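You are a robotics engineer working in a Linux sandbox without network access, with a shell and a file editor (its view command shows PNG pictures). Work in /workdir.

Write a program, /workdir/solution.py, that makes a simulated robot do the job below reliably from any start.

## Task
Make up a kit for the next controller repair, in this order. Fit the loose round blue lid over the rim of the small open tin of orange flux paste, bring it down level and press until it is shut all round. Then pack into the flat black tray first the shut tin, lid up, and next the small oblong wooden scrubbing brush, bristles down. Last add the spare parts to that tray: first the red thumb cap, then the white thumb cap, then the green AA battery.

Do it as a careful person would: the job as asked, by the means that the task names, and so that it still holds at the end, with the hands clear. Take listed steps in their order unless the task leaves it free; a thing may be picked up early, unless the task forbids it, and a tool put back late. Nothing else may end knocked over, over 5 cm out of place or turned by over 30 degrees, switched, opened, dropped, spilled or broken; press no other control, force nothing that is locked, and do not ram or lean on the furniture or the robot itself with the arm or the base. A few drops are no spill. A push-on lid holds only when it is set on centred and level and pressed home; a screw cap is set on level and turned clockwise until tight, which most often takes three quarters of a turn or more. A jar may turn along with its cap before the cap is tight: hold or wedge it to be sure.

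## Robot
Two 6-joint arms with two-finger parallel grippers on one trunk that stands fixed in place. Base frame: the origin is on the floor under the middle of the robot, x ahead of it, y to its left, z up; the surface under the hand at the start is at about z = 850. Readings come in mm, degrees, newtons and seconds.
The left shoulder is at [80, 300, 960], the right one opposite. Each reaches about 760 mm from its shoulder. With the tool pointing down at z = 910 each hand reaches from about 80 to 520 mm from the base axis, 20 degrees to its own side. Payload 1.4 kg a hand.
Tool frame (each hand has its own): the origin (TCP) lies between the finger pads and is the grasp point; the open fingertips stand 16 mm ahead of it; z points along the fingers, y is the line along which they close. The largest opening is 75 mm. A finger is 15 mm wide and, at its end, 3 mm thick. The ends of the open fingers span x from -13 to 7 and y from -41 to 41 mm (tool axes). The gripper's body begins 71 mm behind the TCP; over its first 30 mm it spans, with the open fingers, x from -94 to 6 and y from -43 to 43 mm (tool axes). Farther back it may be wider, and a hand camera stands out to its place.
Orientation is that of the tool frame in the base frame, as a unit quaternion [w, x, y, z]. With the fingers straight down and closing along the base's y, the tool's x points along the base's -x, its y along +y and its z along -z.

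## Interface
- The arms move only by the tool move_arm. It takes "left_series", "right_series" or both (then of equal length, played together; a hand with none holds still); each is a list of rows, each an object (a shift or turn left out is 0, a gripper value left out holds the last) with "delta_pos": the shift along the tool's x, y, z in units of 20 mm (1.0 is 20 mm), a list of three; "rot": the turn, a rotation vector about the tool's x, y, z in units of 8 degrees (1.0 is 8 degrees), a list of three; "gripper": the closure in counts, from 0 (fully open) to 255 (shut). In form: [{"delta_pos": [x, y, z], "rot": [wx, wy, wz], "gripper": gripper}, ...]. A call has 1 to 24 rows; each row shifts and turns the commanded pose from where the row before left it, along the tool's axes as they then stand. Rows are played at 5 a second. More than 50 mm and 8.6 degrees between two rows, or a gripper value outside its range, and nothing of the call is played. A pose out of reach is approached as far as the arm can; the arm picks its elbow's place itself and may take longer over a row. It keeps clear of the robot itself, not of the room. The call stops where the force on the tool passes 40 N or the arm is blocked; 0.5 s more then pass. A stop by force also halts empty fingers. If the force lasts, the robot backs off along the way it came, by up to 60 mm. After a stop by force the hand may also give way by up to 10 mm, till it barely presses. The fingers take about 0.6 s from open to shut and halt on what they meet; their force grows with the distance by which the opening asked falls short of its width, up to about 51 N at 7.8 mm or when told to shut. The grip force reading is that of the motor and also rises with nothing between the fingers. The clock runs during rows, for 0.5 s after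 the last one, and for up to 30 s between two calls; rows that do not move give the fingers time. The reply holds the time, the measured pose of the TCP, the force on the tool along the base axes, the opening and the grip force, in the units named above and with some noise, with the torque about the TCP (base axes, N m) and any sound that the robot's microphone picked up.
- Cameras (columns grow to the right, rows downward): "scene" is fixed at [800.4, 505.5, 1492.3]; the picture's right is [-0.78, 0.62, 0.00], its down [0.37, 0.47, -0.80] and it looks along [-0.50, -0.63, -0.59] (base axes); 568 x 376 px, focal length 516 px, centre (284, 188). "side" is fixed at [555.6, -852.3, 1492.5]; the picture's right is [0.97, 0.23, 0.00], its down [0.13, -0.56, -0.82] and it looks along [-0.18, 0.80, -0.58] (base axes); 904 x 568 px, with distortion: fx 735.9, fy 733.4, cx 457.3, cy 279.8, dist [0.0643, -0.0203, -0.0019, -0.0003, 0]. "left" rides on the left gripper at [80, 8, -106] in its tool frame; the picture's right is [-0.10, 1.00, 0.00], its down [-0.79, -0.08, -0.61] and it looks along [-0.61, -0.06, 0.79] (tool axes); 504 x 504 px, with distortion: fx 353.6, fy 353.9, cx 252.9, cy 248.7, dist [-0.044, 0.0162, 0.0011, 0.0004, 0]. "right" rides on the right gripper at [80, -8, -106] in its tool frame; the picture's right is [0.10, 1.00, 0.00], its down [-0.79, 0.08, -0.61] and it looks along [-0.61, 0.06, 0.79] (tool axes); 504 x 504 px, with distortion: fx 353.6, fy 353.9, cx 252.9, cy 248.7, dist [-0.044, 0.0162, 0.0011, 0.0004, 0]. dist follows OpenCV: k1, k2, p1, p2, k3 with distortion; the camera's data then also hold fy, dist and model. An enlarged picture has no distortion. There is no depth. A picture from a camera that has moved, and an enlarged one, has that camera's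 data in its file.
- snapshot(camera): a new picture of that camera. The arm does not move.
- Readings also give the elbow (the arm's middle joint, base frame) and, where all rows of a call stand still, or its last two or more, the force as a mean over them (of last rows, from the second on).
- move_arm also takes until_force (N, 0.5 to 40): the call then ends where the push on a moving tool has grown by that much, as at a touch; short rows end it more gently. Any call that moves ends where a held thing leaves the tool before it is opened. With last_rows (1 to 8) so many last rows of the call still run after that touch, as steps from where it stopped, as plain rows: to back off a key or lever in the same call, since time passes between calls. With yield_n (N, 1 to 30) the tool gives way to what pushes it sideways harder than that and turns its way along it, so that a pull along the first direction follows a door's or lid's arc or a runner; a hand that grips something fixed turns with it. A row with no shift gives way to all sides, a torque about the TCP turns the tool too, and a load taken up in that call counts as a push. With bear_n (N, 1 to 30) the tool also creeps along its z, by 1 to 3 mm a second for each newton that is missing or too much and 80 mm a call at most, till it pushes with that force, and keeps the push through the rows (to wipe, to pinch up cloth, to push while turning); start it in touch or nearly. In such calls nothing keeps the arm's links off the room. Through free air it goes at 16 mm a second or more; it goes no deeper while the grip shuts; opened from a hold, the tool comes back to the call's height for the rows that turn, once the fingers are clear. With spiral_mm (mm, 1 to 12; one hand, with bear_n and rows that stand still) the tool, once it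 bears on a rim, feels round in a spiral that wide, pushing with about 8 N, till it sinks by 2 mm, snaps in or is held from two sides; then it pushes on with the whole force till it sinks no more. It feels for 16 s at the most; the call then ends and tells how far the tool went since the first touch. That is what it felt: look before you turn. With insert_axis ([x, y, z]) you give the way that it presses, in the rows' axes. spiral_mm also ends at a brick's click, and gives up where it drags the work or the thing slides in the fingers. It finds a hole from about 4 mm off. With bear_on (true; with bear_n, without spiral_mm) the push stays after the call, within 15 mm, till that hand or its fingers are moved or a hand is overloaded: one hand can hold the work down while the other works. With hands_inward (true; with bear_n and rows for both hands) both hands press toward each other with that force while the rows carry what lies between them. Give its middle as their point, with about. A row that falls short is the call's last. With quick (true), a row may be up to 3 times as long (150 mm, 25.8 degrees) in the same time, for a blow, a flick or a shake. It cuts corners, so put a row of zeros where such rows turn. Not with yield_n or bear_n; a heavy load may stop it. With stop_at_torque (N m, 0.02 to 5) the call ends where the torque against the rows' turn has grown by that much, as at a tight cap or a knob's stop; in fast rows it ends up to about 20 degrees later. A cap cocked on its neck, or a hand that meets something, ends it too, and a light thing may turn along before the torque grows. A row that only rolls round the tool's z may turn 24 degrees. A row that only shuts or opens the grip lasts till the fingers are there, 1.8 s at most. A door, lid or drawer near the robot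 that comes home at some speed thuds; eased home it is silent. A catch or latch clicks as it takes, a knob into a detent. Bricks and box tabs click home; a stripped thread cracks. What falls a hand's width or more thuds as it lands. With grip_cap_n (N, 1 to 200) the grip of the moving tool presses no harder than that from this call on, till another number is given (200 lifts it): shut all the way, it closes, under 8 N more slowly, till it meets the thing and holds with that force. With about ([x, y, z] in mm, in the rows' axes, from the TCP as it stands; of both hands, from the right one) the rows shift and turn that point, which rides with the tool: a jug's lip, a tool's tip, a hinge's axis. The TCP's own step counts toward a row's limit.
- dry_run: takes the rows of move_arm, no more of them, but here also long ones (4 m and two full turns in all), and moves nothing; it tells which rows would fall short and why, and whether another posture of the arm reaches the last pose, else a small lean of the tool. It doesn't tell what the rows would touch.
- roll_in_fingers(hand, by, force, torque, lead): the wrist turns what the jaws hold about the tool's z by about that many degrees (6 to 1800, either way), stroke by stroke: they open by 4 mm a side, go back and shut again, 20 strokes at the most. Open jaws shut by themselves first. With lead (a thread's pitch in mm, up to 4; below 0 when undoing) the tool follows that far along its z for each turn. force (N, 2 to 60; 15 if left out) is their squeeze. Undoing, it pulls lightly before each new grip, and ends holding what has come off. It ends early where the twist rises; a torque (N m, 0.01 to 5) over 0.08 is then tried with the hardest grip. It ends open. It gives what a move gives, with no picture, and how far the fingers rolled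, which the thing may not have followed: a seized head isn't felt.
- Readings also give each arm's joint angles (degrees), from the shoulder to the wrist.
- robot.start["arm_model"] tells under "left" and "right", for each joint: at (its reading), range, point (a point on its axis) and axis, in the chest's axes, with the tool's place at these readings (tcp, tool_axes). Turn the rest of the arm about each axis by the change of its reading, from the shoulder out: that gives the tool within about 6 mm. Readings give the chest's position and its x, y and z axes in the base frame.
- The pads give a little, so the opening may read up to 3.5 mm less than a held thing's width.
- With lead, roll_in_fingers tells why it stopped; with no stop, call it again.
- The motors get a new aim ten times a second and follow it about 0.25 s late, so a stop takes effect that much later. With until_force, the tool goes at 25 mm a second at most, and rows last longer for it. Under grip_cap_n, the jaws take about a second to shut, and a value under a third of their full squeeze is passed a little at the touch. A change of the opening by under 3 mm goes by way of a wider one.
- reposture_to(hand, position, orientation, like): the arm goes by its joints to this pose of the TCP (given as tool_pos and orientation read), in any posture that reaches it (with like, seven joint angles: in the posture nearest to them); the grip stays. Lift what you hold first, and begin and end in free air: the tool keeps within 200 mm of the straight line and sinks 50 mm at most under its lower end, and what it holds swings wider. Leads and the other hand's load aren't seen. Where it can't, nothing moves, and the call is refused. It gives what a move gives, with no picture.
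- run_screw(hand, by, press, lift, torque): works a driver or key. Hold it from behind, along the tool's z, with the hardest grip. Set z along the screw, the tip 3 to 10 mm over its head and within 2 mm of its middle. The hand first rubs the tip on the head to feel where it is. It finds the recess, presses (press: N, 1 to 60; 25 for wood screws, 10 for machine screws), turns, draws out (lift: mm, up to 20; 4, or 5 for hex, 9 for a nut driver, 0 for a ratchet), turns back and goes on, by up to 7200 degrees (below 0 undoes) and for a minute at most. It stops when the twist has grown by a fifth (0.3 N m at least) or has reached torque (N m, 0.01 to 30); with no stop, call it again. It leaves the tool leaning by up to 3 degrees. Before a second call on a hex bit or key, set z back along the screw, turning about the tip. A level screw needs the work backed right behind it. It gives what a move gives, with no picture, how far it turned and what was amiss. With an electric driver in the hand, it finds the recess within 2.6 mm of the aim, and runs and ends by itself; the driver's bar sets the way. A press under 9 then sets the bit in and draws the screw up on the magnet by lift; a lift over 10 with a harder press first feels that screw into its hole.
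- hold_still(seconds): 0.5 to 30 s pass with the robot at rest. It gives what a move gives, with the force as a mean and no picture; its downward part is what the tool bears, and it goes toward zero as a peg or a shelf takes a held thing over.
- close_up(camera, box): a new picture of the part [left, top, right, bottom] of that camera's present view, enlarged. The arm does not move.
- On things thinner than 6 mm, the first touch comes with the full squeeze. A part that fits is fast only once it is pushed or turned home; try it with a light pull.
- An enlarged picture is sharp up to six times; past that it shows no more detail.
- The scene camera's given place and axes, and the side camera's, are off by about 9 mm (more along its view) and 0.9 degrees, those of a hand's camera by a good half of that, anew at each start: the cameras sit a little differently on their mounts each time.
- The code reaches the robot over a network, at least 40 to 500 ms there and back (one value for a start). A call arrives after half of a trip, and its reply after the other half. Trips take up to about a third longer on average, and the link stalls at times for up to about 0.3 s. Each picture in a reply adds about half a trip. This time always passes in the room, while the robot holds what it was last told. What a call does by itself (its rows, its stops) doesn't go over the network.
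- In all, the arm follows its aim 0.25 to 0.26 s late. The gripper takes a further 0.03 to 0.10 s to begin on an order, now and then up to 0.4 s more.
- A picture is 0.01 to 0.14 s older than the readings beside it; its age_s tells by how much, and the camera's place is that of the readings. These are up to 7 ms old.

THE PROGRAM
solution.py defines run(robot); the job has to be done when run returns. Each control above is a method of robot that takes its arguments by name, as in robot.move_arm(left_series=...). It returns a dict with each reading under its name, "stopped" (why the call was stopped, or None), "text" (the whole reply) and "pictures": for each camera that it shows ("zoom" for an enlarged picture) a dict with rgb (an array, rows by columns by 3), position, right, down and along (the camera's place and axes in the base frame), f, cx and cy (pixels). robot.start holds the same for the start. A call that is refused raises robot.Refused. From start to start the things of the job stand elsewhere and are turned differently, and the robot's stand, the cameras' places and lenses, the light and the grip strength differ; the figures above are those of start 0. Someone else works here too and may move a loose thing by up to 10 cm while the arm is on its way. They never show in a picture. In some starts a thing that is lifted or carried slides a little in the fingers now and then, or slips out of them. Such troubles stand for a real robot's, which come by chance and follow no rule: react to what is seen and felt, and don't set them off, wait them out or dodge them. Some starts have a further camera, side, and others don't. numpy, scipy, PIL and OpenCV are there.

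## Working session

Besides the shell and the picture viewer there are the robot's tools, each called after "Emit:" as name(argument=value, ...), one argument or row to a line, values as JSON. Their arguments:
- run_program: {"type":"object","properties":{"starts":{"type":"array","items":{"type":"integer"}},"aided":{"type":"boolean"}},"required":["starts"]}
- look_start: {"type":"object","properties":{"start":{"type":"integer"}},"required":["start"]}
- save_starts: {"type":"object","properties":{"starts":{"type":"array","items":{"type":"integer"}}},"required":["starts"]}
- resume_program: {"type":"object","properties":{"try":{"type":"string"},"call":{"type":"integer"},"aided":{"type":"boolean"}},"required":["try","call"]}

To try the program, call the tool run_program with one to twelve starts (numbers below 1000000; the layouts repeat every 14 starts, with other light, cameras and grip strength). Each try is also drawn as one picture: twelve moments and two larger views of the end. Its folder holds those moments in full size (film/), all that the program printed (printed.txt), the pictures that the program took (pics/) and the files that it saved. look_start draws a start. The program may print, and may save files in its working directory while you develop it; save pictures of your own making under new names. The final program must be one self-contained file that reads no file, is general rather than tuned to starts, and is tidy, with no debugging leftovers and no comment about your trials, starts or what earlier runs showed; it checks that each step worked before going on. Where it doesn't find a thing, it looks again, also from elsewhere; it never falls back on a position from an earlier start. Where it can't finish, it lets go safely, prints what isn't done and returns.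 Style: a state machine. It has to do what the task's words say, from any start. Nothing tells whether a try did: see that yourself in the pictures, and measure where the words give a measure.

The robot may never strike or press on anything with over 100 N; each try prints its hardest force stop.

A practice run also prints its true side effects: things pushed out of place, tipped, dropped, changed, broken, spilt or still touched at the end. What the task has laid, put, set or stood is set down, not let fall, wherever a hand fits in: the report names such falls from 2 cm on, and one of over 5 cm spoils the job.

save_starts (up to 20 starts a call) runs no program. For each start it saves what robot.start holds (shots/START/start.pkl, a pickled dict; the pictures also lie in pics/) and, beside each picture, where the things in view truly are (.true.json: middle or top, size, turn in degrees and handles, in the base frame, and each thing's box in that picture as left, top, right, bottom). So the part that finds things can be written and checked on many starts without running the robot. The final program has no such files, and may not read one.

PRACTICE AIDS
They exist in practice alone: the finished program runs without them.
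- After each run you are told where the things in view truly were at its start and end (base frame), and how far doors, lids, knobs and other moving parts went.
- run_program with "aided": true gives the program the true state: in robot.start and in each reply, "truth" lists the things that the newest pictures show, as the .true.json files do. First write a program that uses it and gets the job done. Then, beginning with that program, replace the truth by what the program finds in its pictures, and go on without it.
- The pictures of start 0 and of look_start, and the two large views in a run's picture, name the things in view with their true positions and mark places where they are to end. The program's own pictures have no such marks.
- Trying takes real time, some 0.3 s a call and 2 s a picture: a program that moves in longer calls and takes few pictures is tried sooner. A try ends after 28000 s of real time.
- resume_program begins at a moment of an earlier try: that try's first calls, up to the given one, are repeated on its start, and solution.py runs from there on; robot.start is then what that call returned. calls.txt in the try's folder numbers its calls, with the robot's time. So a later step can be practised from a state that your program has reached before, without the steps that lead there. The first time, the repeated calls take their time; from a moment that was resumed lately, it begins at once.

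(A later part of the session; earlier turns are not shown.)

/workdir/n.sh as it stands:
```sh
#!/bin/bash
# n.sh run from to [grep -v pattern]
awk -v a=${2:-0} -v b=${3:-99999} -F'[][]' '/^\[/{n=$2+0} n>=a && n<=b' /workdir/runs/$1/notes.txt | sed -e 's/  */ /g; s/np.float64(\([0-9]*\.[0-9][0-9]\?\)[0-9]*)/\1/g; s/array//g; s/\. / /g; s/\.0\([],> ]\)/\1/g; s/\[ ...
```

```bash
cd /workdir && for s in 0 3 8; do echo "--- $s"; W=190 ./n.sh 007_start$s 0 999 | awk '/SEAT_LID/{f=1} f{print} /sounds/{if(f)exit}' | sed 's/yaw -\?[0-9]* //g' | grep -v ' gap [63]'; done
```

```text
--- 0
[25] == SEAT_LID blue lid
[26] move right [451.6 -297.7 40.7 2.9 25.1 -0.1] off [-0.2 -0.6 -2.2 -0.1 0 -0.2] F [3.6 0.7 1.1] w 59.30
[27] move right [451.6 -297.7 40.7 2.9 25.1 -0.1] off [-1 0.1 -2.3 -0.1 -0.4 -0.1] F [-0.6 0.1 -1.3] w 59.30
[28] move right [451.6 -297.7 40.7 2.9 25.1 -0.1] off [0.4 0.3 0.7 -0.1 0 -0.2] F [-4 -0.4 -2.3] w 59.30
[29] load (([0  -0  0.1 -0.1 -0.2 0.1]) 0 ([450.5 -297.5 33.5 0.2 -0.1 -45])) <lid@29 [451 -295 888] tilt 0 z [884 892]>
[30] calib open tin [-0.3 -0.4 -0.7 0.3 0.3] chi 0.87 mis 0.00
[30] seen open tin [450.3 -297.4 0 -0.8] <tin@30 [450 -295 859] tilt 0 z [850 868]>
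[31] move right [451.6 -297.3 31.8 2.9 24.9 -0.2] off [1.6 0.3 3.2 0.1 0.4 -0] F [-0.2 -0.4 2] w 59.30
[32] move right [451.6 -297.3 31.8 2.9 24.9 -0.2] off [0.6 -0.3 0.1 -0.1 0.3 0] F [0.1 0.8 2.2] w 59.30
[33] move right [451.6 -297.3 28.8 2.9 24.9 -0.2] off [-0.1 -0.1 -1.6 0.1 -0.1 -0] F [-5.4 0.3 0.4] w 59.30
[34] move right [451.6 -297.3 28.8 2.9 24.9 -0.2] off [-0.6 0.8 -1.2 -0.2 -0.1 0] F [-2.3 0.8 -1.8] w 59.30
[35] move right [451.6 -297.3 28.8 2.9 24.9 -0.2] off [1 -0.4 0.8 0 0.1 0.1] F [-4.1 0.5 -3] w 59.30
[36] move right [451.6 -297.3 27 2.9 24.9 -0.2] off [1.5 0.3 1.2 0.1 0.3 0.1] F [1.9 -0.5 1] w 59.30
[37] move right [451.6 -297.3 27 2.9 24.9 -0.2] off [-1.4 0.6 -1.8 -0.2 -0.2 0] F [2.8 0 1.1] w 59.30
[37] gap 1.20 <lid@37 [449 -295 872] tilt 0 z [868 877]> <tin@37 [450 -295 859] tilt 0 z [850 868]>
[38] move right [451.6 -297.3 25.1 2.9 24.9 -0.2] off [1.5 -0.2 0.4 -0.1 0.4 0.1] F [2.1 0.5 1.8] w 59.30
[38] gap -0.70 <lid@38 [452 -295 873] tilt 0 z [868 877]> <tin@38 [450 -295 859] tilt 0 z [850 868]>
[39] move right [451.6 -297.3 23.3 2.9 24.9 -0.2] off [0.5 0.7 1 0 0 0.1] F [2.1 0.2 3.4] w 59.30
[39] gap -2.50 <lid@39 [452 -295 872] tilt 0 z [868 876]> <tin@39 [450 -295 859] tilt 0 z [850 868]>
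[40] load (([0  -0  -0.2 0.2 0.3 -0.1]) 0 ([450.7 -296.8 16.7 -0.1 0.2 -45])) <lid@40 [452 -295 872] tilt 0 z [868 876]>
[41] TEXT None ['the right tool went since the first touch: [0.4 0.9 -1.6]']
[41] press 22 {'spiral_mm': 4} [453 -296.4 21.9 3.1 35.5 -0.4] F [0.5 0.2 10.9] <lid@41 [455 -294 871] tilt 1 z [866 876]> <tin@41 [451 -295 859] tilt 0 z [850 868]>
[42] load (([-2.8 0.5 3.5 -0  12.5 -0.1]) 0.41 ([456.9 -296.1 13  -1.2 1.9 -44.7])) <lid@42 [455 -294 871] tilt 1 z [866 876]>
[43] TEXT stopped in row 1 (right hand): the force on the tool passed its limit at 40 N (the readings are from after the stop); the commanded pose is now the measured one ['stops so far: 1 t
[43] grip 75.00 30 -> 75.00 [437.4 -296.3 8.1 3.5 31.7 -0.3] F [0.3 0.1 -0.1]
[44] TEXT None ['stops so far: 1 the hardest at 40 N']
[44] move right [437.4 -296.3 53.1 3.5 31.7 -0.3] off [-1 0.2 0.9 0.1 -0.3 -0.1] F [-0.1 -1 -2.8] w 75.00
[45] TEXT None ['stops so far: 1 the hardest at 40 N']
[45] move right [437.4 -296.3 53.1 3.5 31.7 -0.3] off [-0.9 0.5 0.2 0.1 -0.1 0.2] F [0.2 -0.7 0.4] w 75.00
[45] == CHECK_LID blue lid
[46] TEXT None ['stops so far: 1 the hardest at 40 N']
[46] move right [434.1 -296.4 85 0.5 15 0] off [0.3 -0.3 3.3 0.2 0.5 0.3] F [-5.9 -0.9 -1.5] w 75.00
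[48] calib shut tin new [0 0 -1.5 0.5 -9.1] chi 172.45 mis 0.00
[48] seen shut tin [451.5 -296.1 1.5 -0] ASKEW <lid@48 [455 -294 870] tilt 9 z [859 881]>
[48] sounds [] <lid@48 [455 -294 870] tilt 9 z [859 881]> <tin@48 [451 -295 859] tilt 0 z [850 868]>
--- 3
[25] == SEAT_LID blue lid
[26] move right [515.3 -182.1 40.8 11.3 15.4 -0] off [0.8 -1.7 -3.6 -0.2 -0.3 0.2] F [10.4 1.5 1] w 60.90
[27] move right [515.3 -182.1 40.8 11.3 15.4 -0] off [-0.1 0.5 0.5 -0.2 0 0.3] F [4 0.6 -0.6] w 60.90
[28] load (([-0.1 0  0.1 -0.1 -0.1 0]) 0 ([514.9 -181.8 33.2 0.4 -0.1 -10.1])) <lid@28 [513 -179 887] tilt 1 z [883 892]>
[29] calib open tin [0.4 -1.1 -0.5 1 -0.2] chi 3.47 mis 0.09
[29] seen open tin [515.3 -181.2 0 -0.6] <tin@29 [512 -178 859] tilt 0 z [850 868]>
[30] move right [515.4 -181.2 31.9 11.3 15.2 -0.2] off [1.4 1 6.7 -0.4 0.5 0.2] F [-0.2 0.8 1] w 60.90
[31] move right [515.4 -181.2 31.9 11.3 15.2 -0.2] off [0.4 -0.4 0.3 -0.1 0.2 -0.2] F [-0.3 -0.3 2] w 60.90
[32] move right [515.4 -181.2 28.9 11.3 15.2 -0.2] off [0.6 -0.6 -0.9 0.1 -0.1 -0.3] F [-0.9 -0.5 0.9] w 60.90
[33] move right [515.4 -181.2 28.9 11.3 15.2 -0.2] off [0.7 0.4 -0.6 0.2 0.1 -0] F [7.4 1.6 1.3] w 60.90
[34] move right [515.4 -181.2 28.9 11.3 15.2 -0.2] off [0.9 0 -0.9 -0.1 0.2 0.2] F [1.4 0.4 0.1] w 60.90
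[35] move right [515.4 -181.2 27.1 11.3 15.2 -0.2] off [-1.3 0.6 -2.5 0.2 -0.2 -0.2] F [-3.4 -3 0.8] w 60.90
[36] move right [515.4 -181.2 27.1 11.3 15.2 -0.2] off [-2.4 -0.2 -0.9 0.2 -0.4 -0.1] F [-5 -1.8 -1.4] w 60.90
[36] gap 1.20 <lid@36 [511 -178 873] tilt 0 z [869 877]> <tin@36 [512 -178 859] tilt 0 z [850 868]>
[37] move right [515.4 -181.2 25.2 11.3 15.2 -0.2] off [2.2 0.8 0.6 -0.2 0.6 0] F [2.1 -0.1 0.8] w 60.90
[37] gap -0.70 <lid@37 [515 -177 873] tilt 1 z [868 878]> <tin@37 [512 -178 859] tilt 0 z [850 868]>
[38] move right [515.4 -181.2 23.4 11.3 15.2 -0.2] off [1.2 -0.4 1.2 -0 0.3 0.1] F [-3.9 -1.5 2.1] w 60.90
[38] gap -2.50 <lid@38 [514 -177 872] tilt 0 z [868 876]> <tin@38 [512 -178 859] tilt 0 z [850 868]>
[39] load (([0.1 -0.2 -0.2 -0  0.6 -0]) 0 ([516.1 -181.8 16.8 -0.1 0.2 -10])) <lid@39 [514 -177 872] tilt 0 z [868 876]>
[40] TEXT None ['the right tool went since the first touch: [0.4 1 -1.5]']
[40] press 22 {'spiral_mm': 4} [517.7 -180.2 22 11.5 23.4 0.8] F [6.7 2.8 10.2] <lid@40 [517 -175 871] tilt 3 z [865 877]> <tin@40 [512 -178 859] tilt 0 z [850 868]>
[41] load (([-0.5 0.5 0.7 1.4 10.8 -0.5]) 0.04 ([518.9 -180.1 13.7 -1.5 2.8 -9.9])) <lid@41 [516 -175 871] tilt 3 z [865 877]>
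[42] grip 75.00 30 -> 74.80 [499.1 -185.7 4.9 11.7 19.1 0.4] F [-3.3 0.2 5.1]
[43] move right [499.1 -185.7 49.9 11.7 19.1 0.4] off [-11.3 -2.4 -12.4 0.1 -4.3 -0.3] F [5.5 0.8 0] w 75.00
[44] move right [499.1 -185.7 49.9 11.7 19.1 0.4] off [-0.8 -1.1 -3.4 -0.1 -0.3 0.2] F [2.6 1.3 0.1] w 75.00
[44] == CHECK_LID blue lid
[45] move right [496.9 -185.8 85 14.6 15 0] off [1.4 -0.1 3.8 -0.7 0.8 -0.1] F [-7.2 -1 -2.3] w 75.00
[47] calib shut tin new [0 0 -1.9 4.4 -9.6] chi 246.70 mis 0.00
[47] seen shut tin [516.3 -181.5 1.9 -0.4] ASKEW <lid@47 [517 -175 871] tilt 10 z [859 882]>
[47] sounds [] <lid@47 [517 -175 871] tilt 10 z [859 882]> <tin@47 [512 -178 859] tilt 0 z [850 868]>
--- 8
[24] == SEAT_LID blue lid
[25] move right [513.9 -324.4 40.6 -2.9 25.1 -0.3] off [0.8 1.2 -0.5 -0.1 -0.1 -0] F [5.4 0.4 0.8] w 60.10
[26] move right [513.9 -324.4 40.6 -2.9 25.1 -0.3] off [0.7 1.1 -0.6 0 -0.3 0] F [5.2 0.3 -1.6] w 60.10
[27] move right [513.9 -324.4 40.6 -2.9 25.1 -0.3] off [-0.3 -1.8 -0.9 -0.3 -0 0.1] F [1.2 0.2 0.1] w 60.10
[28] load (([-0  0  0.2 -0.1 -0.2 0]) 0 ([514.5 -326.3 31.7 0.2 -0.2 -45.3])) <lid@28 [514 -328 886] tilt 0 z [882 890]>
[29] calib open tin [-0.4 0.7 -1.2 0.3 1] chi 1.49 mis 0.00
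[29] seen open tin [514.7 -324.3 0 -0.2] <tin@29 [514 -327 859] tilt 0 z [850 868]>
[30] move right [513.5 -324.3 31.7 -2.9 24.9 -0.3] off [0.2 -0.7 2.6 0.1 0.5 -0.2] F [0.8 -0.3 -0.2] w 60.10
[31] move right [513.5 -324.3 31.7 -2.9 24.9 -0.3] off [-0.4 -0.3 -0.7 0.2 0 -0.1] F [-6.7 0.5 -2] w 60.10
[32] move right [513.5 -324.3 28.7 -2.9 24.9 -0.3] off [-0.5 -0.9 0.8 -0 -0.1 0.1] F [-2.2 -0.1 1.1] w 60.10
[33] move right [513.5 -324.3 28.7 -2.9 24.9 -0.3] off [-0.6 -0.3 -0.5 0.1 -0.2 0.1] F [-1.6 -0.5 0.1] w 60.10
[34] move right [513.5 -324.3 28.7 -2.9 24.9 -0.3] off [0.9 0.2 -2.2 -0.3 0.2 0] F [1.7 -0.7 0.6] w 60.10
[35] move right [513.5 -324.3 26.9 -2.9 24.9 -0.3] off [-0.4 0.2 0.7 0.1 -0.1 0.1] F [3.1 0.7 -0.9] w 60.10
[36] move right [513.5 -324.3 26.9 -2.9 24.9 -0.3] off [-0.7 -1.1 -2.3 -0.2 0 -0.2] F [0.5 0.3 1.1] w 60.10
[36] gap 1.20 <lid@36 [514 -329 872] tilt 0 z [868 876]> <tin@36 [514 -327 859] tilt 0 z [850 868]>
[37] move right [513.5 -324.3 25 -2.9 24.9 -0.3] off [-0.5 0.5 -0.5 0.1 0 0.1] F [-0.8 0 -0.1] w 60.10
[37] gap -0.70 <lid@37 [514 -329 872] tilt 0 z [868 876]> <tin@37 [514 -327 859] tilt 0 z [850 868]>
[38] move right [513.5 -324.3 23.2 -2.9 24.9 -0.3] off [0.8 -0.1 1.1 -0.1 0.3 -0.1] F [-3.7 0.3 0.4] w 60.10
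[38] gap -2.50 <lid@38 [515 -329 872] tilt 0 z [868 876]> <tin@38 [514 -327 859] tilt 0 z [850 868]>
[39] load (([-0  0  -0.1 0  0.2 -0]) 0 ([514.9 -324.6 16.5 -0.2 -0.1 -45.1])) <lid@39 [515 -329 872] tilt 0 z [868 876]>
[40] TEXT None ['the right tool went since the first touch: [-0.3 0 -2.8]']
[40] press 22 {'spiral_mm': 4} [517.2 -324.3 19.9 -2.8 38.5 -1.1] F [0.3 0.2 9.2] <lid@40 [521 -329 871] tilt 3 z [865 877]> <tin@40 [516 -327 859] tilt 0 z [850 868]>
[41] load (([-1.5 -0.3 1.7 -3.1 14.6 2.1]) 0.74 ([521.7 -325.2 11.8 2.4 2.1 -45])) <lid@41 [521 -329 871] tilt 3 z [865 877]>
[42] grip 75.00 30 -> 74.40 [503.7 -322.9 5.3 -2.7 35.2 -0.6] F [-1 -1.3 7.8]
[43] move right [503.7 -322.9 50.3 -2.7 35.2 -0.6] off [-36.1 1.7 -39 -0.9 -10.5 0.3] F [0.1 -0.4 -3.5] w 74.80
[44] move right [503.7 -322.9 50.3 -2.7 35.2 -0.6] off [-0.2 -0.8 -0.2 0.4 -0.8 -0.4] F [-2.3 0.1 -2.1] w 74.80
[44] == CHECK_LID blue lid
[45] move right [499 -323.9 85 -3.1 15 0] off [3.9 1 8.3 0.4 1.3 -0.1] F [-9.2 0.9 -2.5] w 74.80
[47] calib shut tin new [0 0 -1.8 -4.4 -8.1] chi 176.14 mis 0.00
[47] seen shut tin [517.2 -324.6 1.8 0.3] ASKEW <lid@47 [521 -330 870] tilt 9 z [860 881]>
[47] sounds [] <lid@47 [521 -330 870] tilt 9 z [860 881]> <tin@47 [516 -327 859] tilt 0 z [850 868]>
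```

```bash
cd /workdir && W=140 ./n.sh 007_start0 0 999 | grep -E 'plan|slot|tray|SETBACK|TEXT|not seen|failed|ASKEW|== GRASP' | sed 's/<tray.*//'
```

```text
[10] plan 0.50 right [0 0 8.6 45 25 0]
[13] == GRASP blue lid
[41] TEXT None ['the right tool went since the first touch: [0.4 0.9 -1.6]']
[43] TEXT stopped in row 1 (right hand): the force on the tool passed its limit at 40 N (the readings are from after the stop); the commande
[44] TEXT None ['stops so far: 1 the hardest at 40 N']
[45] TEXT None ['stops so far: 1 the hardest at 40 N']
[46] TEXT None ['stops so far: 1 the hardest at 40 N']
[48] seen shut tin [451.5 -296.1 1.5 -0] ASKEW <lid@48 [455 -294 870] yaw -131 tilt 9 z [859 881]>
[49] TEXT None ['stops so far: 1 the hardest at 40 N']
[51] seen blue lid [460.6 -293.4 6.9 -0] ASKEW <lid@51 [455 -294 870] yaw -131 tilt 9 z [859 881]>
[51] plan -0.55 right [0 0 7.9 0 15 0]
[52] TEXT None ['stops so far: 1 the hardest at 40 N']
[54] seen blue lid [458.1 -293.8 9.5 0] ASKEW <lid@54 [455 -294 870] yaw -131 tilt 9 z [859 881]>
[54] == GRASP blue lid
[55] TEXT None ['stops so far: 1 the hardest at 40 N']
[56] TEXT None ['stops so far: 1 the hardest at 40 N']
[57] TEXT None ['stops so far: 1 the hardest at 40 N']
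[58] TEXT None ['stops so far: 1 the hardest at 40 N']
[59] TEXT None ['stops so far: 1 the hardest at 40 N']
[60] TEXT None ['stops so far: 1 the hardest at 40 N']
[62] TEXT None ['stops so far: 1 the hardest at 40 N']
[64] TEXT None ['stops so far: 1 the hardest at 40 N']
[68] TEXT None ['stops so far: 1 the hardest at 40 N']
[71] TEXT None ['stops so far: 1 the hardest at 40 N']
[72] TEXT None ['stops so far: 1 the hardest at 40 N']
[73] TEXT None ['stops so far: 1 the hardest at 40 N']
[74] TEXT None ['stops so far: 1 the hardest at 40 N']
[75] TEXT None ['stops so far: 1 the hardest at 40 N']
[76] TEXT None ['stops so far: 1 the hardest at 40 N']
[77] TEXT None ['stops so far: 1 the hardest at 40 N']
[78] TEXT None ['stops so far: 1 the hardest at 40 N']
[79] TEXT None ['stops so far: 1 the hardest at 40 N']
[81] TEXT None ['the right tool went since the first touch: [-0.3 0.5 -2.1]' 'stops so far: 1 the hardest at 40 N']
[83] TEXT None ['stops so far: 1 the hardest at 40 N']
[84] TEXT None ['stops so far: 1 the hardest at 40 N']
[85] TEXT None ['stops so far: 1 the hardest at 40 N']
[86] TEXT None ['stops so far: 1 the hardest at 40 N']
[88] seen shut tin [449.9 -296.8 2 0.3] ASKEW <lid@88 [453 -292 871] yaw -134 tilt 9 z [861 880]>
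[89] TEXT None ['stops so far: 1 the hardest at 40 N']
[91] seen blue lid [455.5 -298.7 11 0.2] ASKEW <lid@91 [453 -292 871] yaw -134 tilt 9 z [861 880]>
[91] plan -1.29 right [0 0 7.9 0 15 0]
[92] TEXT None ['stops so far: 1 the hardest at 40 N']
[94] seen blue lid [454.8 -298 11.4 0.2] ASKEW <lid@94 [453 -292 871] yaw -134 tilt 9 z [861 880]>
[94] == GRASP blue lid
[95] TEXT None ['stops so far: 1 the hardest at 40 N']
[96] TEXT None ['stops so far: 1 the hardest at 40 N']
[97] TEXT None ['stops so far: 1 the hardest at 40 N']
[98] TEXT None ['stops so far: 1 the hardest at 40 N']
[99] TEXT None ['stops so far: 1 the hardest at 40 N']
[100] TEXT None ['stops so far: 1 the hardest at 40 N']
[102] TEXT None ['stops so far: 1 the hardest at 40 N']
[104] TEXT None ['stops so far: 1 the hardest at 40 N']
[108] TEXT None ['stops so far: 1 the hardest at 40 N']
[109] TEXT None ['stops so far: 1 the hardest at 40 N']
[110] TEXT None ['stops so far: 1 the hardest at 40 N']
[113] TEXT None ['stops so far: 1 the hardest at 40 N']
[114] TEXT None ['stops so far: 1 the hardest at 40 N']
[115] TEXT None ['stops so far: 1 the hardest at 40 N']
[116] TEXT None ['stops so far: 1 the hardest at 40 N']
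[117] TEXT None ['stops so far: 1 the hardest at 40 N']
[118] TEXT None ['stops so far: 1 the hardest at 40 N']
[119] TEXT None ['stops so far: 1 the hardest at 40 N']
[120] TEXT None ['stops so far: 1 the hardest at 40 N']
[121] TEXT None ['stops so far: 1 the hardest at 40 N']
[123] TEXT None ['the right tool went since the first touch: [2.2 -0.7 -3.6]' 'stops so far: 1 the hardest at 40 N']
[125] TEXT None ['stops so far: 1 the hardest at 40 N']
[126] TEXT None ['stops so far: 1 the hardest at 40 N']
[127] TEXT None ['stops so far: 1 the hardest at 40 N']
[128] TEXT None ['stops so far: 1 the hardest at 40 N']
[130] seen shut tin [453.5 -298.1 1.4 -0.2] ASKEW <lid@130 [458 -292 871] yaw -133 tilt 11 z [858 883]>
[131] TEXT None ['stops so far: 1 the hardest at 40 N']
[133] seen blue lid [464 -295.1 4.7 -0] ASKEW <lid@133 [458 -292 871] yaw -133 tilt 11 z [858 883]>
[133] plan -1.37 right [0 0 7.9 0 15 0]
[134] TEXT None ['stops so far: 1 the hardest at 40 N']
[136] seen blue lid [459.8 -293.7 9.4 -0.1] ASKEW <lid@136 [458 -292 871] yaw -133 tilt 11 z [858 883]>
[136] == GRASP blue lid
[137] TEXT None ['stops so far: 1 the hardest at 40 N']
[138] TEXT None ['stops so far: 1 the hardest at 40 N']
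[139] TEXT None ['stops so far: 1 the hardest at 40 N']
[140] TEXT None ['stops so far: 1 the hardest at 40 N']
[141] TEXT None ['stops so far: 1 the hardest at 40 N']
[142] TEXT None ['stops so far: 1 the hardest at 40 N']
[144] TEXT None ['stops so far: 1 the hardest at 40 N']
[146] TEXT None ['stops so far: 1 the hardest at 40 N']
[150] TEXT None ['stops so far: 1 the hardest at 40 N']
[153] TEXT None ['stops so far: 1 the hardest at 40 N']
[154] TEXT None ['stops so far: 1 the hardest at 40 N']
[155] TEXT None ['stops so far: 1 the hardest at 40 N']
[156] TEXT None ['stops so far: 1 the hardest at 40 N']
[157] TEXT None ['stops so far: 1 the hardest at 40 N']
[158] TEXT None ['stops so far: 1 the hardest at 40 N']
[159] TEXT None ['stops so far: 1 the hardest at 40 N']
[160] TEXT None ['stops so far: 1 the hardest at 40 N']
[161] TEXT None ['stops so far: 1 the hardest at 40 N']
[163] TEXT None ['the right tool went since the first touch: [13.9 0.9 -4.9]' 'stops so far: 1 the hardest at 40 N']
[165] TEXT None ['heard: snap' 'stops so far: 1 the hardest at 40 N']
[166] TEXT None ['stops so far: 1 the hardest at 40 N']
[167] TEXT None ['stops so far: 1 the hardest at 40 N']
[168] TEXT None ['stops so far: 1 the hardest at 40 N']
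[171] TEXT None ['stops so far: 1 the hardest at 40 N']
[172] tray [573.5 -21.6 0 87] [0.4 0.8 0.9 0.2] 
[173] TEXT None ['stops so far: 1 the hardest at 40 N']
[175] plan -0.53 right [0 0 13.6 0 35 0]
[176] TEXT None ['stops so far: 1 the hardest at 40 N']
[178] == GRASP shut tin
[179] TEXT None ['stops so far: 1 the hardest at 40 N']
[180] TEXT None ['stops so far: 1 the hardest at 40 N']
[181] TEXT None ['stops so far: 1 the hardest at 40 N']
[182] TEXT None ['stops so far: 1 the hardest at 40 N']
[183] TEXT None ['stops so far: 1 the hardest at 40 N']
[185] TEXT None ['stops so far: 1 the hardest at 40 N']
[186] slot [593.3 -55.5 2 24.7] -1.63
[187] TEXT None ['stops so far: 1 the hardest at 40 N']
[189] tray [575 -21.6 0 89] [0.4 0.2 0.3 0] 
[189] tray wide [579.8 -17.5 0 179] [0.3 0 0.4 0.3]
[189] SETBACK the tray is not to be seen <lid@189 [594 -52 912] yaw -109 tilt 2 z [907 916]>
[190] TEXT None ['stops so far: 1 the hardest at 40 N']
[191] TEXT None ['stops so far: 1 the hardest at 40 N']
[192] TEXT None ['stops so far: 1 the hardest at 40 N']
[193] not seen shut tin <lid@193 [593 -52 869] yaw -109 tilt 0 z [865 873]>
[194] TEXT None ['stops so far: 1 the hardest at 40 N']
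[197] TEXT None ['stops so far: 1 the hardest at 40 N']
[200] TEXT None ['stops so far: 1 the hardest at 40 N']
[202] plan 1.79 right [0 0 22.4 0 30 0]
[203] TEXT None ['stops so far: 1 the hardest at 40 N']
[205] == GRASP brush
[206] TEXT None ['stops so far: 1 the hardest at 40 N']
[207] TEXT None ['stops so far: 1 the hardest at 40 N']
[208] TEXT None ['stops so far: 1 the hardest at 40 N']
[209] TEXT None ['stops so far: 1 the hardest at 40 N']
[211] TEXT None ['stops so far: 1 the hardest at 40 N']
[212] slot [539 -11.7 2 31.4] 1.16
[213] TEXT None ['stops so far: 1 the hardest at 40 N']
[215] tray [570.5 -21.6 0 90] [0.5 0.4 0.7 0.2] 
[215] tray wide [572.5 -21.6 0 89] [0.5 0.4 0.7 0.2]
[216] TEXT None ['stops so far: 1 the hardest at 40 N']
[217] TEXT None ['stops so far: 1 the hardest at 40 N']
[218] TEXT None ['stops so far: 1 the hardest at 40 N']
[220] TEXT None ['stops so far: 1 the hardest at 40 N']
[221] TEXT None ['stops so far: 1 the hardest at 40 N']
[222] TEXT None ['stops so far: 1 the hardest at 40 N']
[223] TEXT None ['stops so far: 1 the hardest at 40 N']
[224] TEXT None ['stops so far: 1 the hardest at 40 N']
[225] TEXT None ['stops so far: 1 the hardest at 40 N']
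[226] TEXT None ['stops so far: 1 the hardest at 40 N']
[229] TEXT None ['stops so far: 1 the hardest at 40 N']
[230] TEXT None ['stops so far: 1 the hardest at 40 N']
[232] plan 0.22 left [0 0 16.1 340 25 0]
[233] TEXT None ['stops so far: 1 the hardest at 40 N']
[235] == GRASP red thumb cap
[236] TEXT None ['stops so far: 1 the hardest at 40 N']
[237] TEXT None ['stops so far: 1 the hardest at 40 N']
[238] TEXT None ['stops so far: 1 the hardest at 40 N']
[239] TEXT None ['stops so far: 1 the hardest at 40 N']
[241] TEXT None ['stops so far: 1 the hardest at 40 N']
[242] slot [504.4 31.3 2 -6.5] 0.19
[243] TEXT None ['stops so far: 1 the hardest at 40 N']
[245] tray [570.4 -15.6 0 91] [0.5 0.7 0.4 0.6] 
[246] TEXT None ['stops so far: 1 the hardest at 40 N']
[248] TEXT None ['stops so far: 1 the hardest at 40 N']
[249] TEXT None ['stops so far: 1 the hardest at 40 N']
[250] TEXT None ['stops so far: 1 the hardest at 40 N']
[251] TEXT None ['stops so far: 1 the hardest at 40 N']
[252] TEXT None ['stops so far: 1 the hardest at 40 N']
[253] TEXT None ['stops so far: 1 the hardest at 40 N']
[254] TEXT None ['stops so far: 1 the hardest at 40 N']
[257] TEXT None ['stops so far: 1 the hardest at 40 N']
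[259] plan 0.24 right [0 0 16.1 55 25 0]
[260] TEXT None ['stops so far: 1 the hardest at 40 N']
[261] TEXT None ['stops so far: 1 the hardest at 40 N']
[263] == GRASP white thumb cap
[264] TEXT None ['stops so far: 1 the hardest at 40 N']
[265] TEXT None ['stops so far: 1 the hardest at 40 N']
[266] TEXT None ['stops so far: 1 the hardest at 40 N']
[267] TEXT None ['stops so far: 1 the hardest at 40 N']
[269] TEXT None ['stops so far: 1 the hardest at 40 N']
[270] slot [543 -69 2 -29.2] 0.13
[271] TEXT None ['stops so far: 1 the hardest at 40 N']
[273] tray [573 -26.2 0 88] [0.5 0.3 0.4 0.3] 
[273] tray wide [573.4 -25.8 0 88] [0.5 0.3 0.4 0.3]
[274] TEXT None ['stops so far: 1 the hardest at 40 N']
[275] TEXT None ['stops so far: 1 the hardest at 40 N']
[277] TEXT None ['stops so far: 1 the hardest at 40 N']
[278] TEXT None ['stops so far: 1 the hardest at 40 N']
[279] TEXT None ['stops so far: 1 the hardest at 40 N']
[280] TEXT None ['stops so far: 1 the hardest at 40 N']
[281] TEXT None ['stops so far: 1 the hardest at 40 N']
[282] TEXT None ['stops so far: 1 the hardest at 40 N']
[285] TEXT None ['stops so far: 1 the hardest at 40 N']
[286] TEXT None ['stops so far: 1 the hardest at 40 N']
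[288] plan 5.16 right [0 0 9.8 0 45 0]
[289] TEXT None ['stops so far: 1 the hardest at 40 N']
[290] TEXT None ['stops so far: 1 the hardest at 40 N']
[292] plan 3.66 right [0 0 9.8 0 45 0]
[293] TEXT None ['stops so far: 1 the hardest at 40 N']
[295] == GRASP battery
[296] TEXT None ['stops so far: 1 the hardest at 40 N']
[297] TEXT None ['stops so far: 1 the hardest at 40 N']
[298] TEXT None ['stops so far: 1 the hardest at 40 N']
[299] TEXT None ['stops so far: 1 the hardest at 40 N']
[300] TEXT None ['stops so far: 1 the hardest at 40 N']
[301] TEXT None ['stops so far: 1 the hardest at 40 N']
[302] TEXT None ['stops so far: 1 the hardest at 40 N']
[302] slot [624.9 10 2 28.2] 0.60
[303] TEXT None ['stops so far: 1 the hardest at 40 N']
[304] tray [573.6 -15.7 0 87] [0 0.2 0.9 0] 
[304] tray wide [575.1 -16.3 0 88] [0 0.2 0.9 0]
[304] SETBACK the tray is not to be seen <battery@304 [617 13 908] yaw -150 tilt 40 z [898 919]>
[305] TEXT None ['stops so far: 1 the hardest at 40 N']
[306] TEXT None ['stops so far: 1 the hardest at 40 N']
[307] TEXT None ['stops so far: 1 the hardest at 40 N']
[308] TEXT None ['stops so far: 1 the hardest at 40 N']
[309] not seen battery <battery@309 [617 13 859] yaw -150 tilt 40 z [849 869]>
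[310] TEXT None ['stops so far: 1 the hardest at 40 N']
[313] TEXT None ['stops so far: 1 the hardest at 40 N']
[316] TEXT None ['stops so far: 1 the hardest at 40 N']
```

```bash
cd /workdir; ls; wc -l src/*; cat build.sh; cat src/a_geometry.py src/b_things.py
```

```text
build.sh
cam0.py
dev.py
e1.py
e2.py
e3.py
e4.py
e5.py
fit0.py
k0.py
lib0.py
n.sh
pics
pv.py
runs
sheet.py
shots
solution.py
src
start0
t1.py
t10.py
t2.py
t3.py
t4.py
t5.py
t6.py
t7.py
t8.py
t9.py
v
x1.py
  106 src/a_geometry.py
   62 src/b_things.py
  250 src/c_vision.py
  305 src/d_arm.py
  107 src/e_plan.py
  125 src/f_bench.py
  239 src/g_job.py
   49 src/z_dev.py
 1243 total
#!/bin/bash
# build.sh final | dev | exp FILE
cd /workdir
case $1 in
 final) cat src/[a-y]_*.py | grep -v '#DEV$' > solution.py;;
 dev) cat src/[a-y]_*.py src/z_dev.py > solution.py;;
 exp) cat src/[a-y]_*.py $2 src/z_dev.py > solution.py;;
esac
python3 -c "exec(open('solution.py').read())" && wc -l solution.py
"""Make up the repair kit: shut the flux tin, then pack tin, brush, thumb caps and battery.

Lengths are in mm and angles in degrees; heights are counted from the bench top.
A pose is a 4 x 4 matrix. A stance says where a hand is: x, y and z of the point between its
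fingertips, and its heading, forward lean and sideways roll.
"""
from collections import Counter
from dataclasses import dataclass
from enum import Enum, auto
from itertools import chain

import cv2
import numpy as np
from numpy.linalg import inv, norm
from scipy.linalg import block_diag
from scipy.spatial.transform import Rotation

# ---------------------------------------------------------------------------- geometry

UP = np.array([0.0, 0.0, 1.0])
X, Y, Z, HEADING, LEAN, ROLL = range(6)


def spin(vector):
    return cv2.Rodrigues(np.radians(np.asarray(vector, float)))[0]


def frame(position, axes=np.eye(3)):
    pose = np.eye(4)
    pose[:3, :3], pose[:3, 3] = axes, position
    return pose


def level_frame(x, y, z, yaw=0.0):
    return frame([x, y, z], spin(UP * yaw))


def carry(pose, points):
    """Points given in the frame of a pose (or of each of several poses), in the outer frame."""
    return np.asarray(points, float) @ np.swapaxes(pose[..., :3, :3], -1, -2) + (
        pose[:3, 3] if pose.ndim == 2 else pose[:, None, :3, 3])


def nudge(pose, twist):
    """The pose shifted by twist[:3] and turned about its own origin by twist[3:]."""
    return frame(pose[:3, 3] + twist[:3], spin(twist[3:]) @ pose[:3, :3])


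def twist_between(start, goal):
    turn = Rotation.from_matrix(goal[:3, :3] @ start[:3, :3].T).as_rotvec(degrees=True)
    return np.r_[goal[:3, 3] - start[:3, 3], turn]


def unit(vectors):
    return vectors / np.maximum(norm(vectors, axis=-1, keepdims=True), 1e-9)


def angle_between(first, second):
    return np.degrees(np.arccos(np.clip((unit(first) * unit(second)).sum(-1), -1, 1)))


def bearing(vectors):
    return np.degrees(np.arctan2(vectors[..., 1], vectors[..., 0]))


def toward(angles):
    return np.stack([np.cos(np.radians(angles)), np.sin(np.radians(angles))], -1)


def wrap(angles, period=360.0):
    return (angles + period / 2) % period - period / 2


def yaw_of(pose):
    return bearing(pose[:3, 0])


def on_floor(pose, height=0.0):
    return level_frame(*pose[:2, 3], height, yaw_of(pose))


def tilt_of(pose):
    return angle_between(pose[:3, 2], UP)


def apart(first, second):
    return norm(first[:2, 3] - second[:2, 3])


def grid(*axes):
    return np.stack(np.meshgrid(*axes, indexing="ij"), -1).reshape(-1, len(axes)).astype(float)


def lathe(profile, steps=64):
    """Points on a body of revolution about z, from (radius, height) pairs."""
    ring = toward(np.arange(steps) * 360 / steps)
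    return np.vstack([np.c_[radius * ring, np.full(steps, height)] for radius, height in profile])


def rounded_block(length, width, corner, profile):
    """Points on a block with round corners, from (inset, height) pairs."""
    points = lathe([(corner - inset, height) for inset, height in profile], 32) @ spin(UP * 180 / 32)
    points[:, :2] += np.sign(points[:, :2]) * [length / 2 - corner, width / 2 - corner]
    return points


# ---------------------------------------------------------------------------- the things


@dataclass(frozen=True, eq=False)
class Thing:
    name: str
    size: tuple           # length, width and height
    parts: tuple          # convex point sets that make up the coloured outline
    blobs: tuple          # (RGB weights, thresholds) that cut it out of a picture
    colour: tuple         # bounds on log(R / G), log(B / G) and the brightest channel
    edge: tuple = None    # RGB weights in which its outline is sharp, if it is
    ridge: bool = False   # the outline is a thin bright line instead of a step
    seam: float = 0.0     # width of gaps in its colour that belong to it
    grip_width: float = 0.0
    grip_height: float = 0.0   # of the fingertips over its foot
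    grip_force: float = 15.0

    @property
    def oblong(self):
        return self.size[0] > self.size[1]

    @property
    def points(self):
        return np.vstack(self.parts)


CAP_PARTS = (lathe([(12.5, 0), (11.55, 3.05), (9.75, 6.1), (7.4, 9.0), (4.5, 10.5)], 32),
             lathe([(7.7, 15.3), (8.75, 17.35), (8, 19)], 32))
SLEEVE = lathe([(7.1, -19.5), (7.1, 19.5)], 24)[:, ::-1] + 7.1 * UP
WARM_BLOBS = (((1, 0, 0), (110, 140, 170, 200, 230)), ((1, 0, -1), (60, 85, 110, 150)))
LID_SEAT = 14.0   # height of the lid's lower edge on the shut tin

LID = Thing("blue lid", (61, 61, 8), (lathe([(30.15, 0), (30.15, 6.6), (28.8, 7.8)]),),
            (((-1, 0, 1), (0, 15, 35, 60)),), ((-1.6, -0.1), (0.1, 1.1), (50, 256)),
            edge=(-1, 0, 1), grip_width=60, grip_height=1.5, grip_force=35)
TIN = Thing("open tin", (55, 55, 18), (lathe([(27, 17.8)]),),
            WARM_BLOBS, ((0.03, 0.95), (-2.6, -0.03), (120, 256)), edge=(0, 0, 1), ridge=True)
SHUT_TIN = Thing("shut tin", (61, 61, 22), (LID.parts[0] + LID_SEAT * UP,), LID.blobs, LID.colour,
                 edge=LID.edge, grip_width=60, grip_height=6.0, grip_force=25)
BRUSH = Thing("brush", (95, 36, 34),
              (rounded_block(95, 36, 12.2, [(0.4, 16.6), (0, 18.2), (0, 30.2), (1.4, 32.9), (4.5, 34)]),),
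              WARM_BLOBS, ((0.05, 0.6), (-0.85, -0.15), (120, 256)),
              edge=(1, 0.3, -0.6), grip_width=36, grip_height=15.0, grip_force=25)
RED_CAP = Thing("red thumb cap", (25, 25, 19), CAP_PARTS,
                (((1, -2, 1), (30, 50, 75, 100)),), ((0.55, 2.2), (-0.5, 0.3), (80, 256)),
                edge=(1, -1, 0), seam=4, grip_width=17, grip_height=9.0)
WHITE_CAP = Thing("white thumb cap", (25, 25, 19), CAP_PARTS,
                  (((0, 0.5, 0.5), (95, 115, 135, 160, 185, 210)),), ((-0.15, 0.25), (-0.3, 0.15), (130, 256)),
                  edge=(0, 0.5, 0.5), seam=4, grip_width=17, grip_height=9.0)
BATTERY = Thing("battery", (60, 14.2, 14.2), (SLEEVE[SLEEVE[:, 2] > 3],),
                (((-0.7, 1, -0.3), (5, 10, 18)),), ((-1.6, -0.1), (-2.0, -0.15), (25, 256)),
                seam=8, grip_width=14.2, grip_height=2.0)
TAPE = Thing("tape roll", (62, 62, 19), (lathe([(31, 0), (31, 19)]),),
             (((-0.3, 1.3, -1), (35, 55, 80, 110)),), ((-0.08, 0.33), (-3.0, -0.45), (120, 256)),
             edge=(0.5, 0.5, -1))
PACKING_ORDER = (SHUT_TIN, BRUSH, RED_CAP, WHITE_CAP, BATTERY)

TRAY_HALF = np.array([90.0, 95.0])
TRAY_WALL, TRAY_HEIGHT, TRAY_FLOOR = 3.0, 12.0, 2.0
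WORK_AREA = np.array([[200.0, -620.0], [860.0, 420.0]])
```

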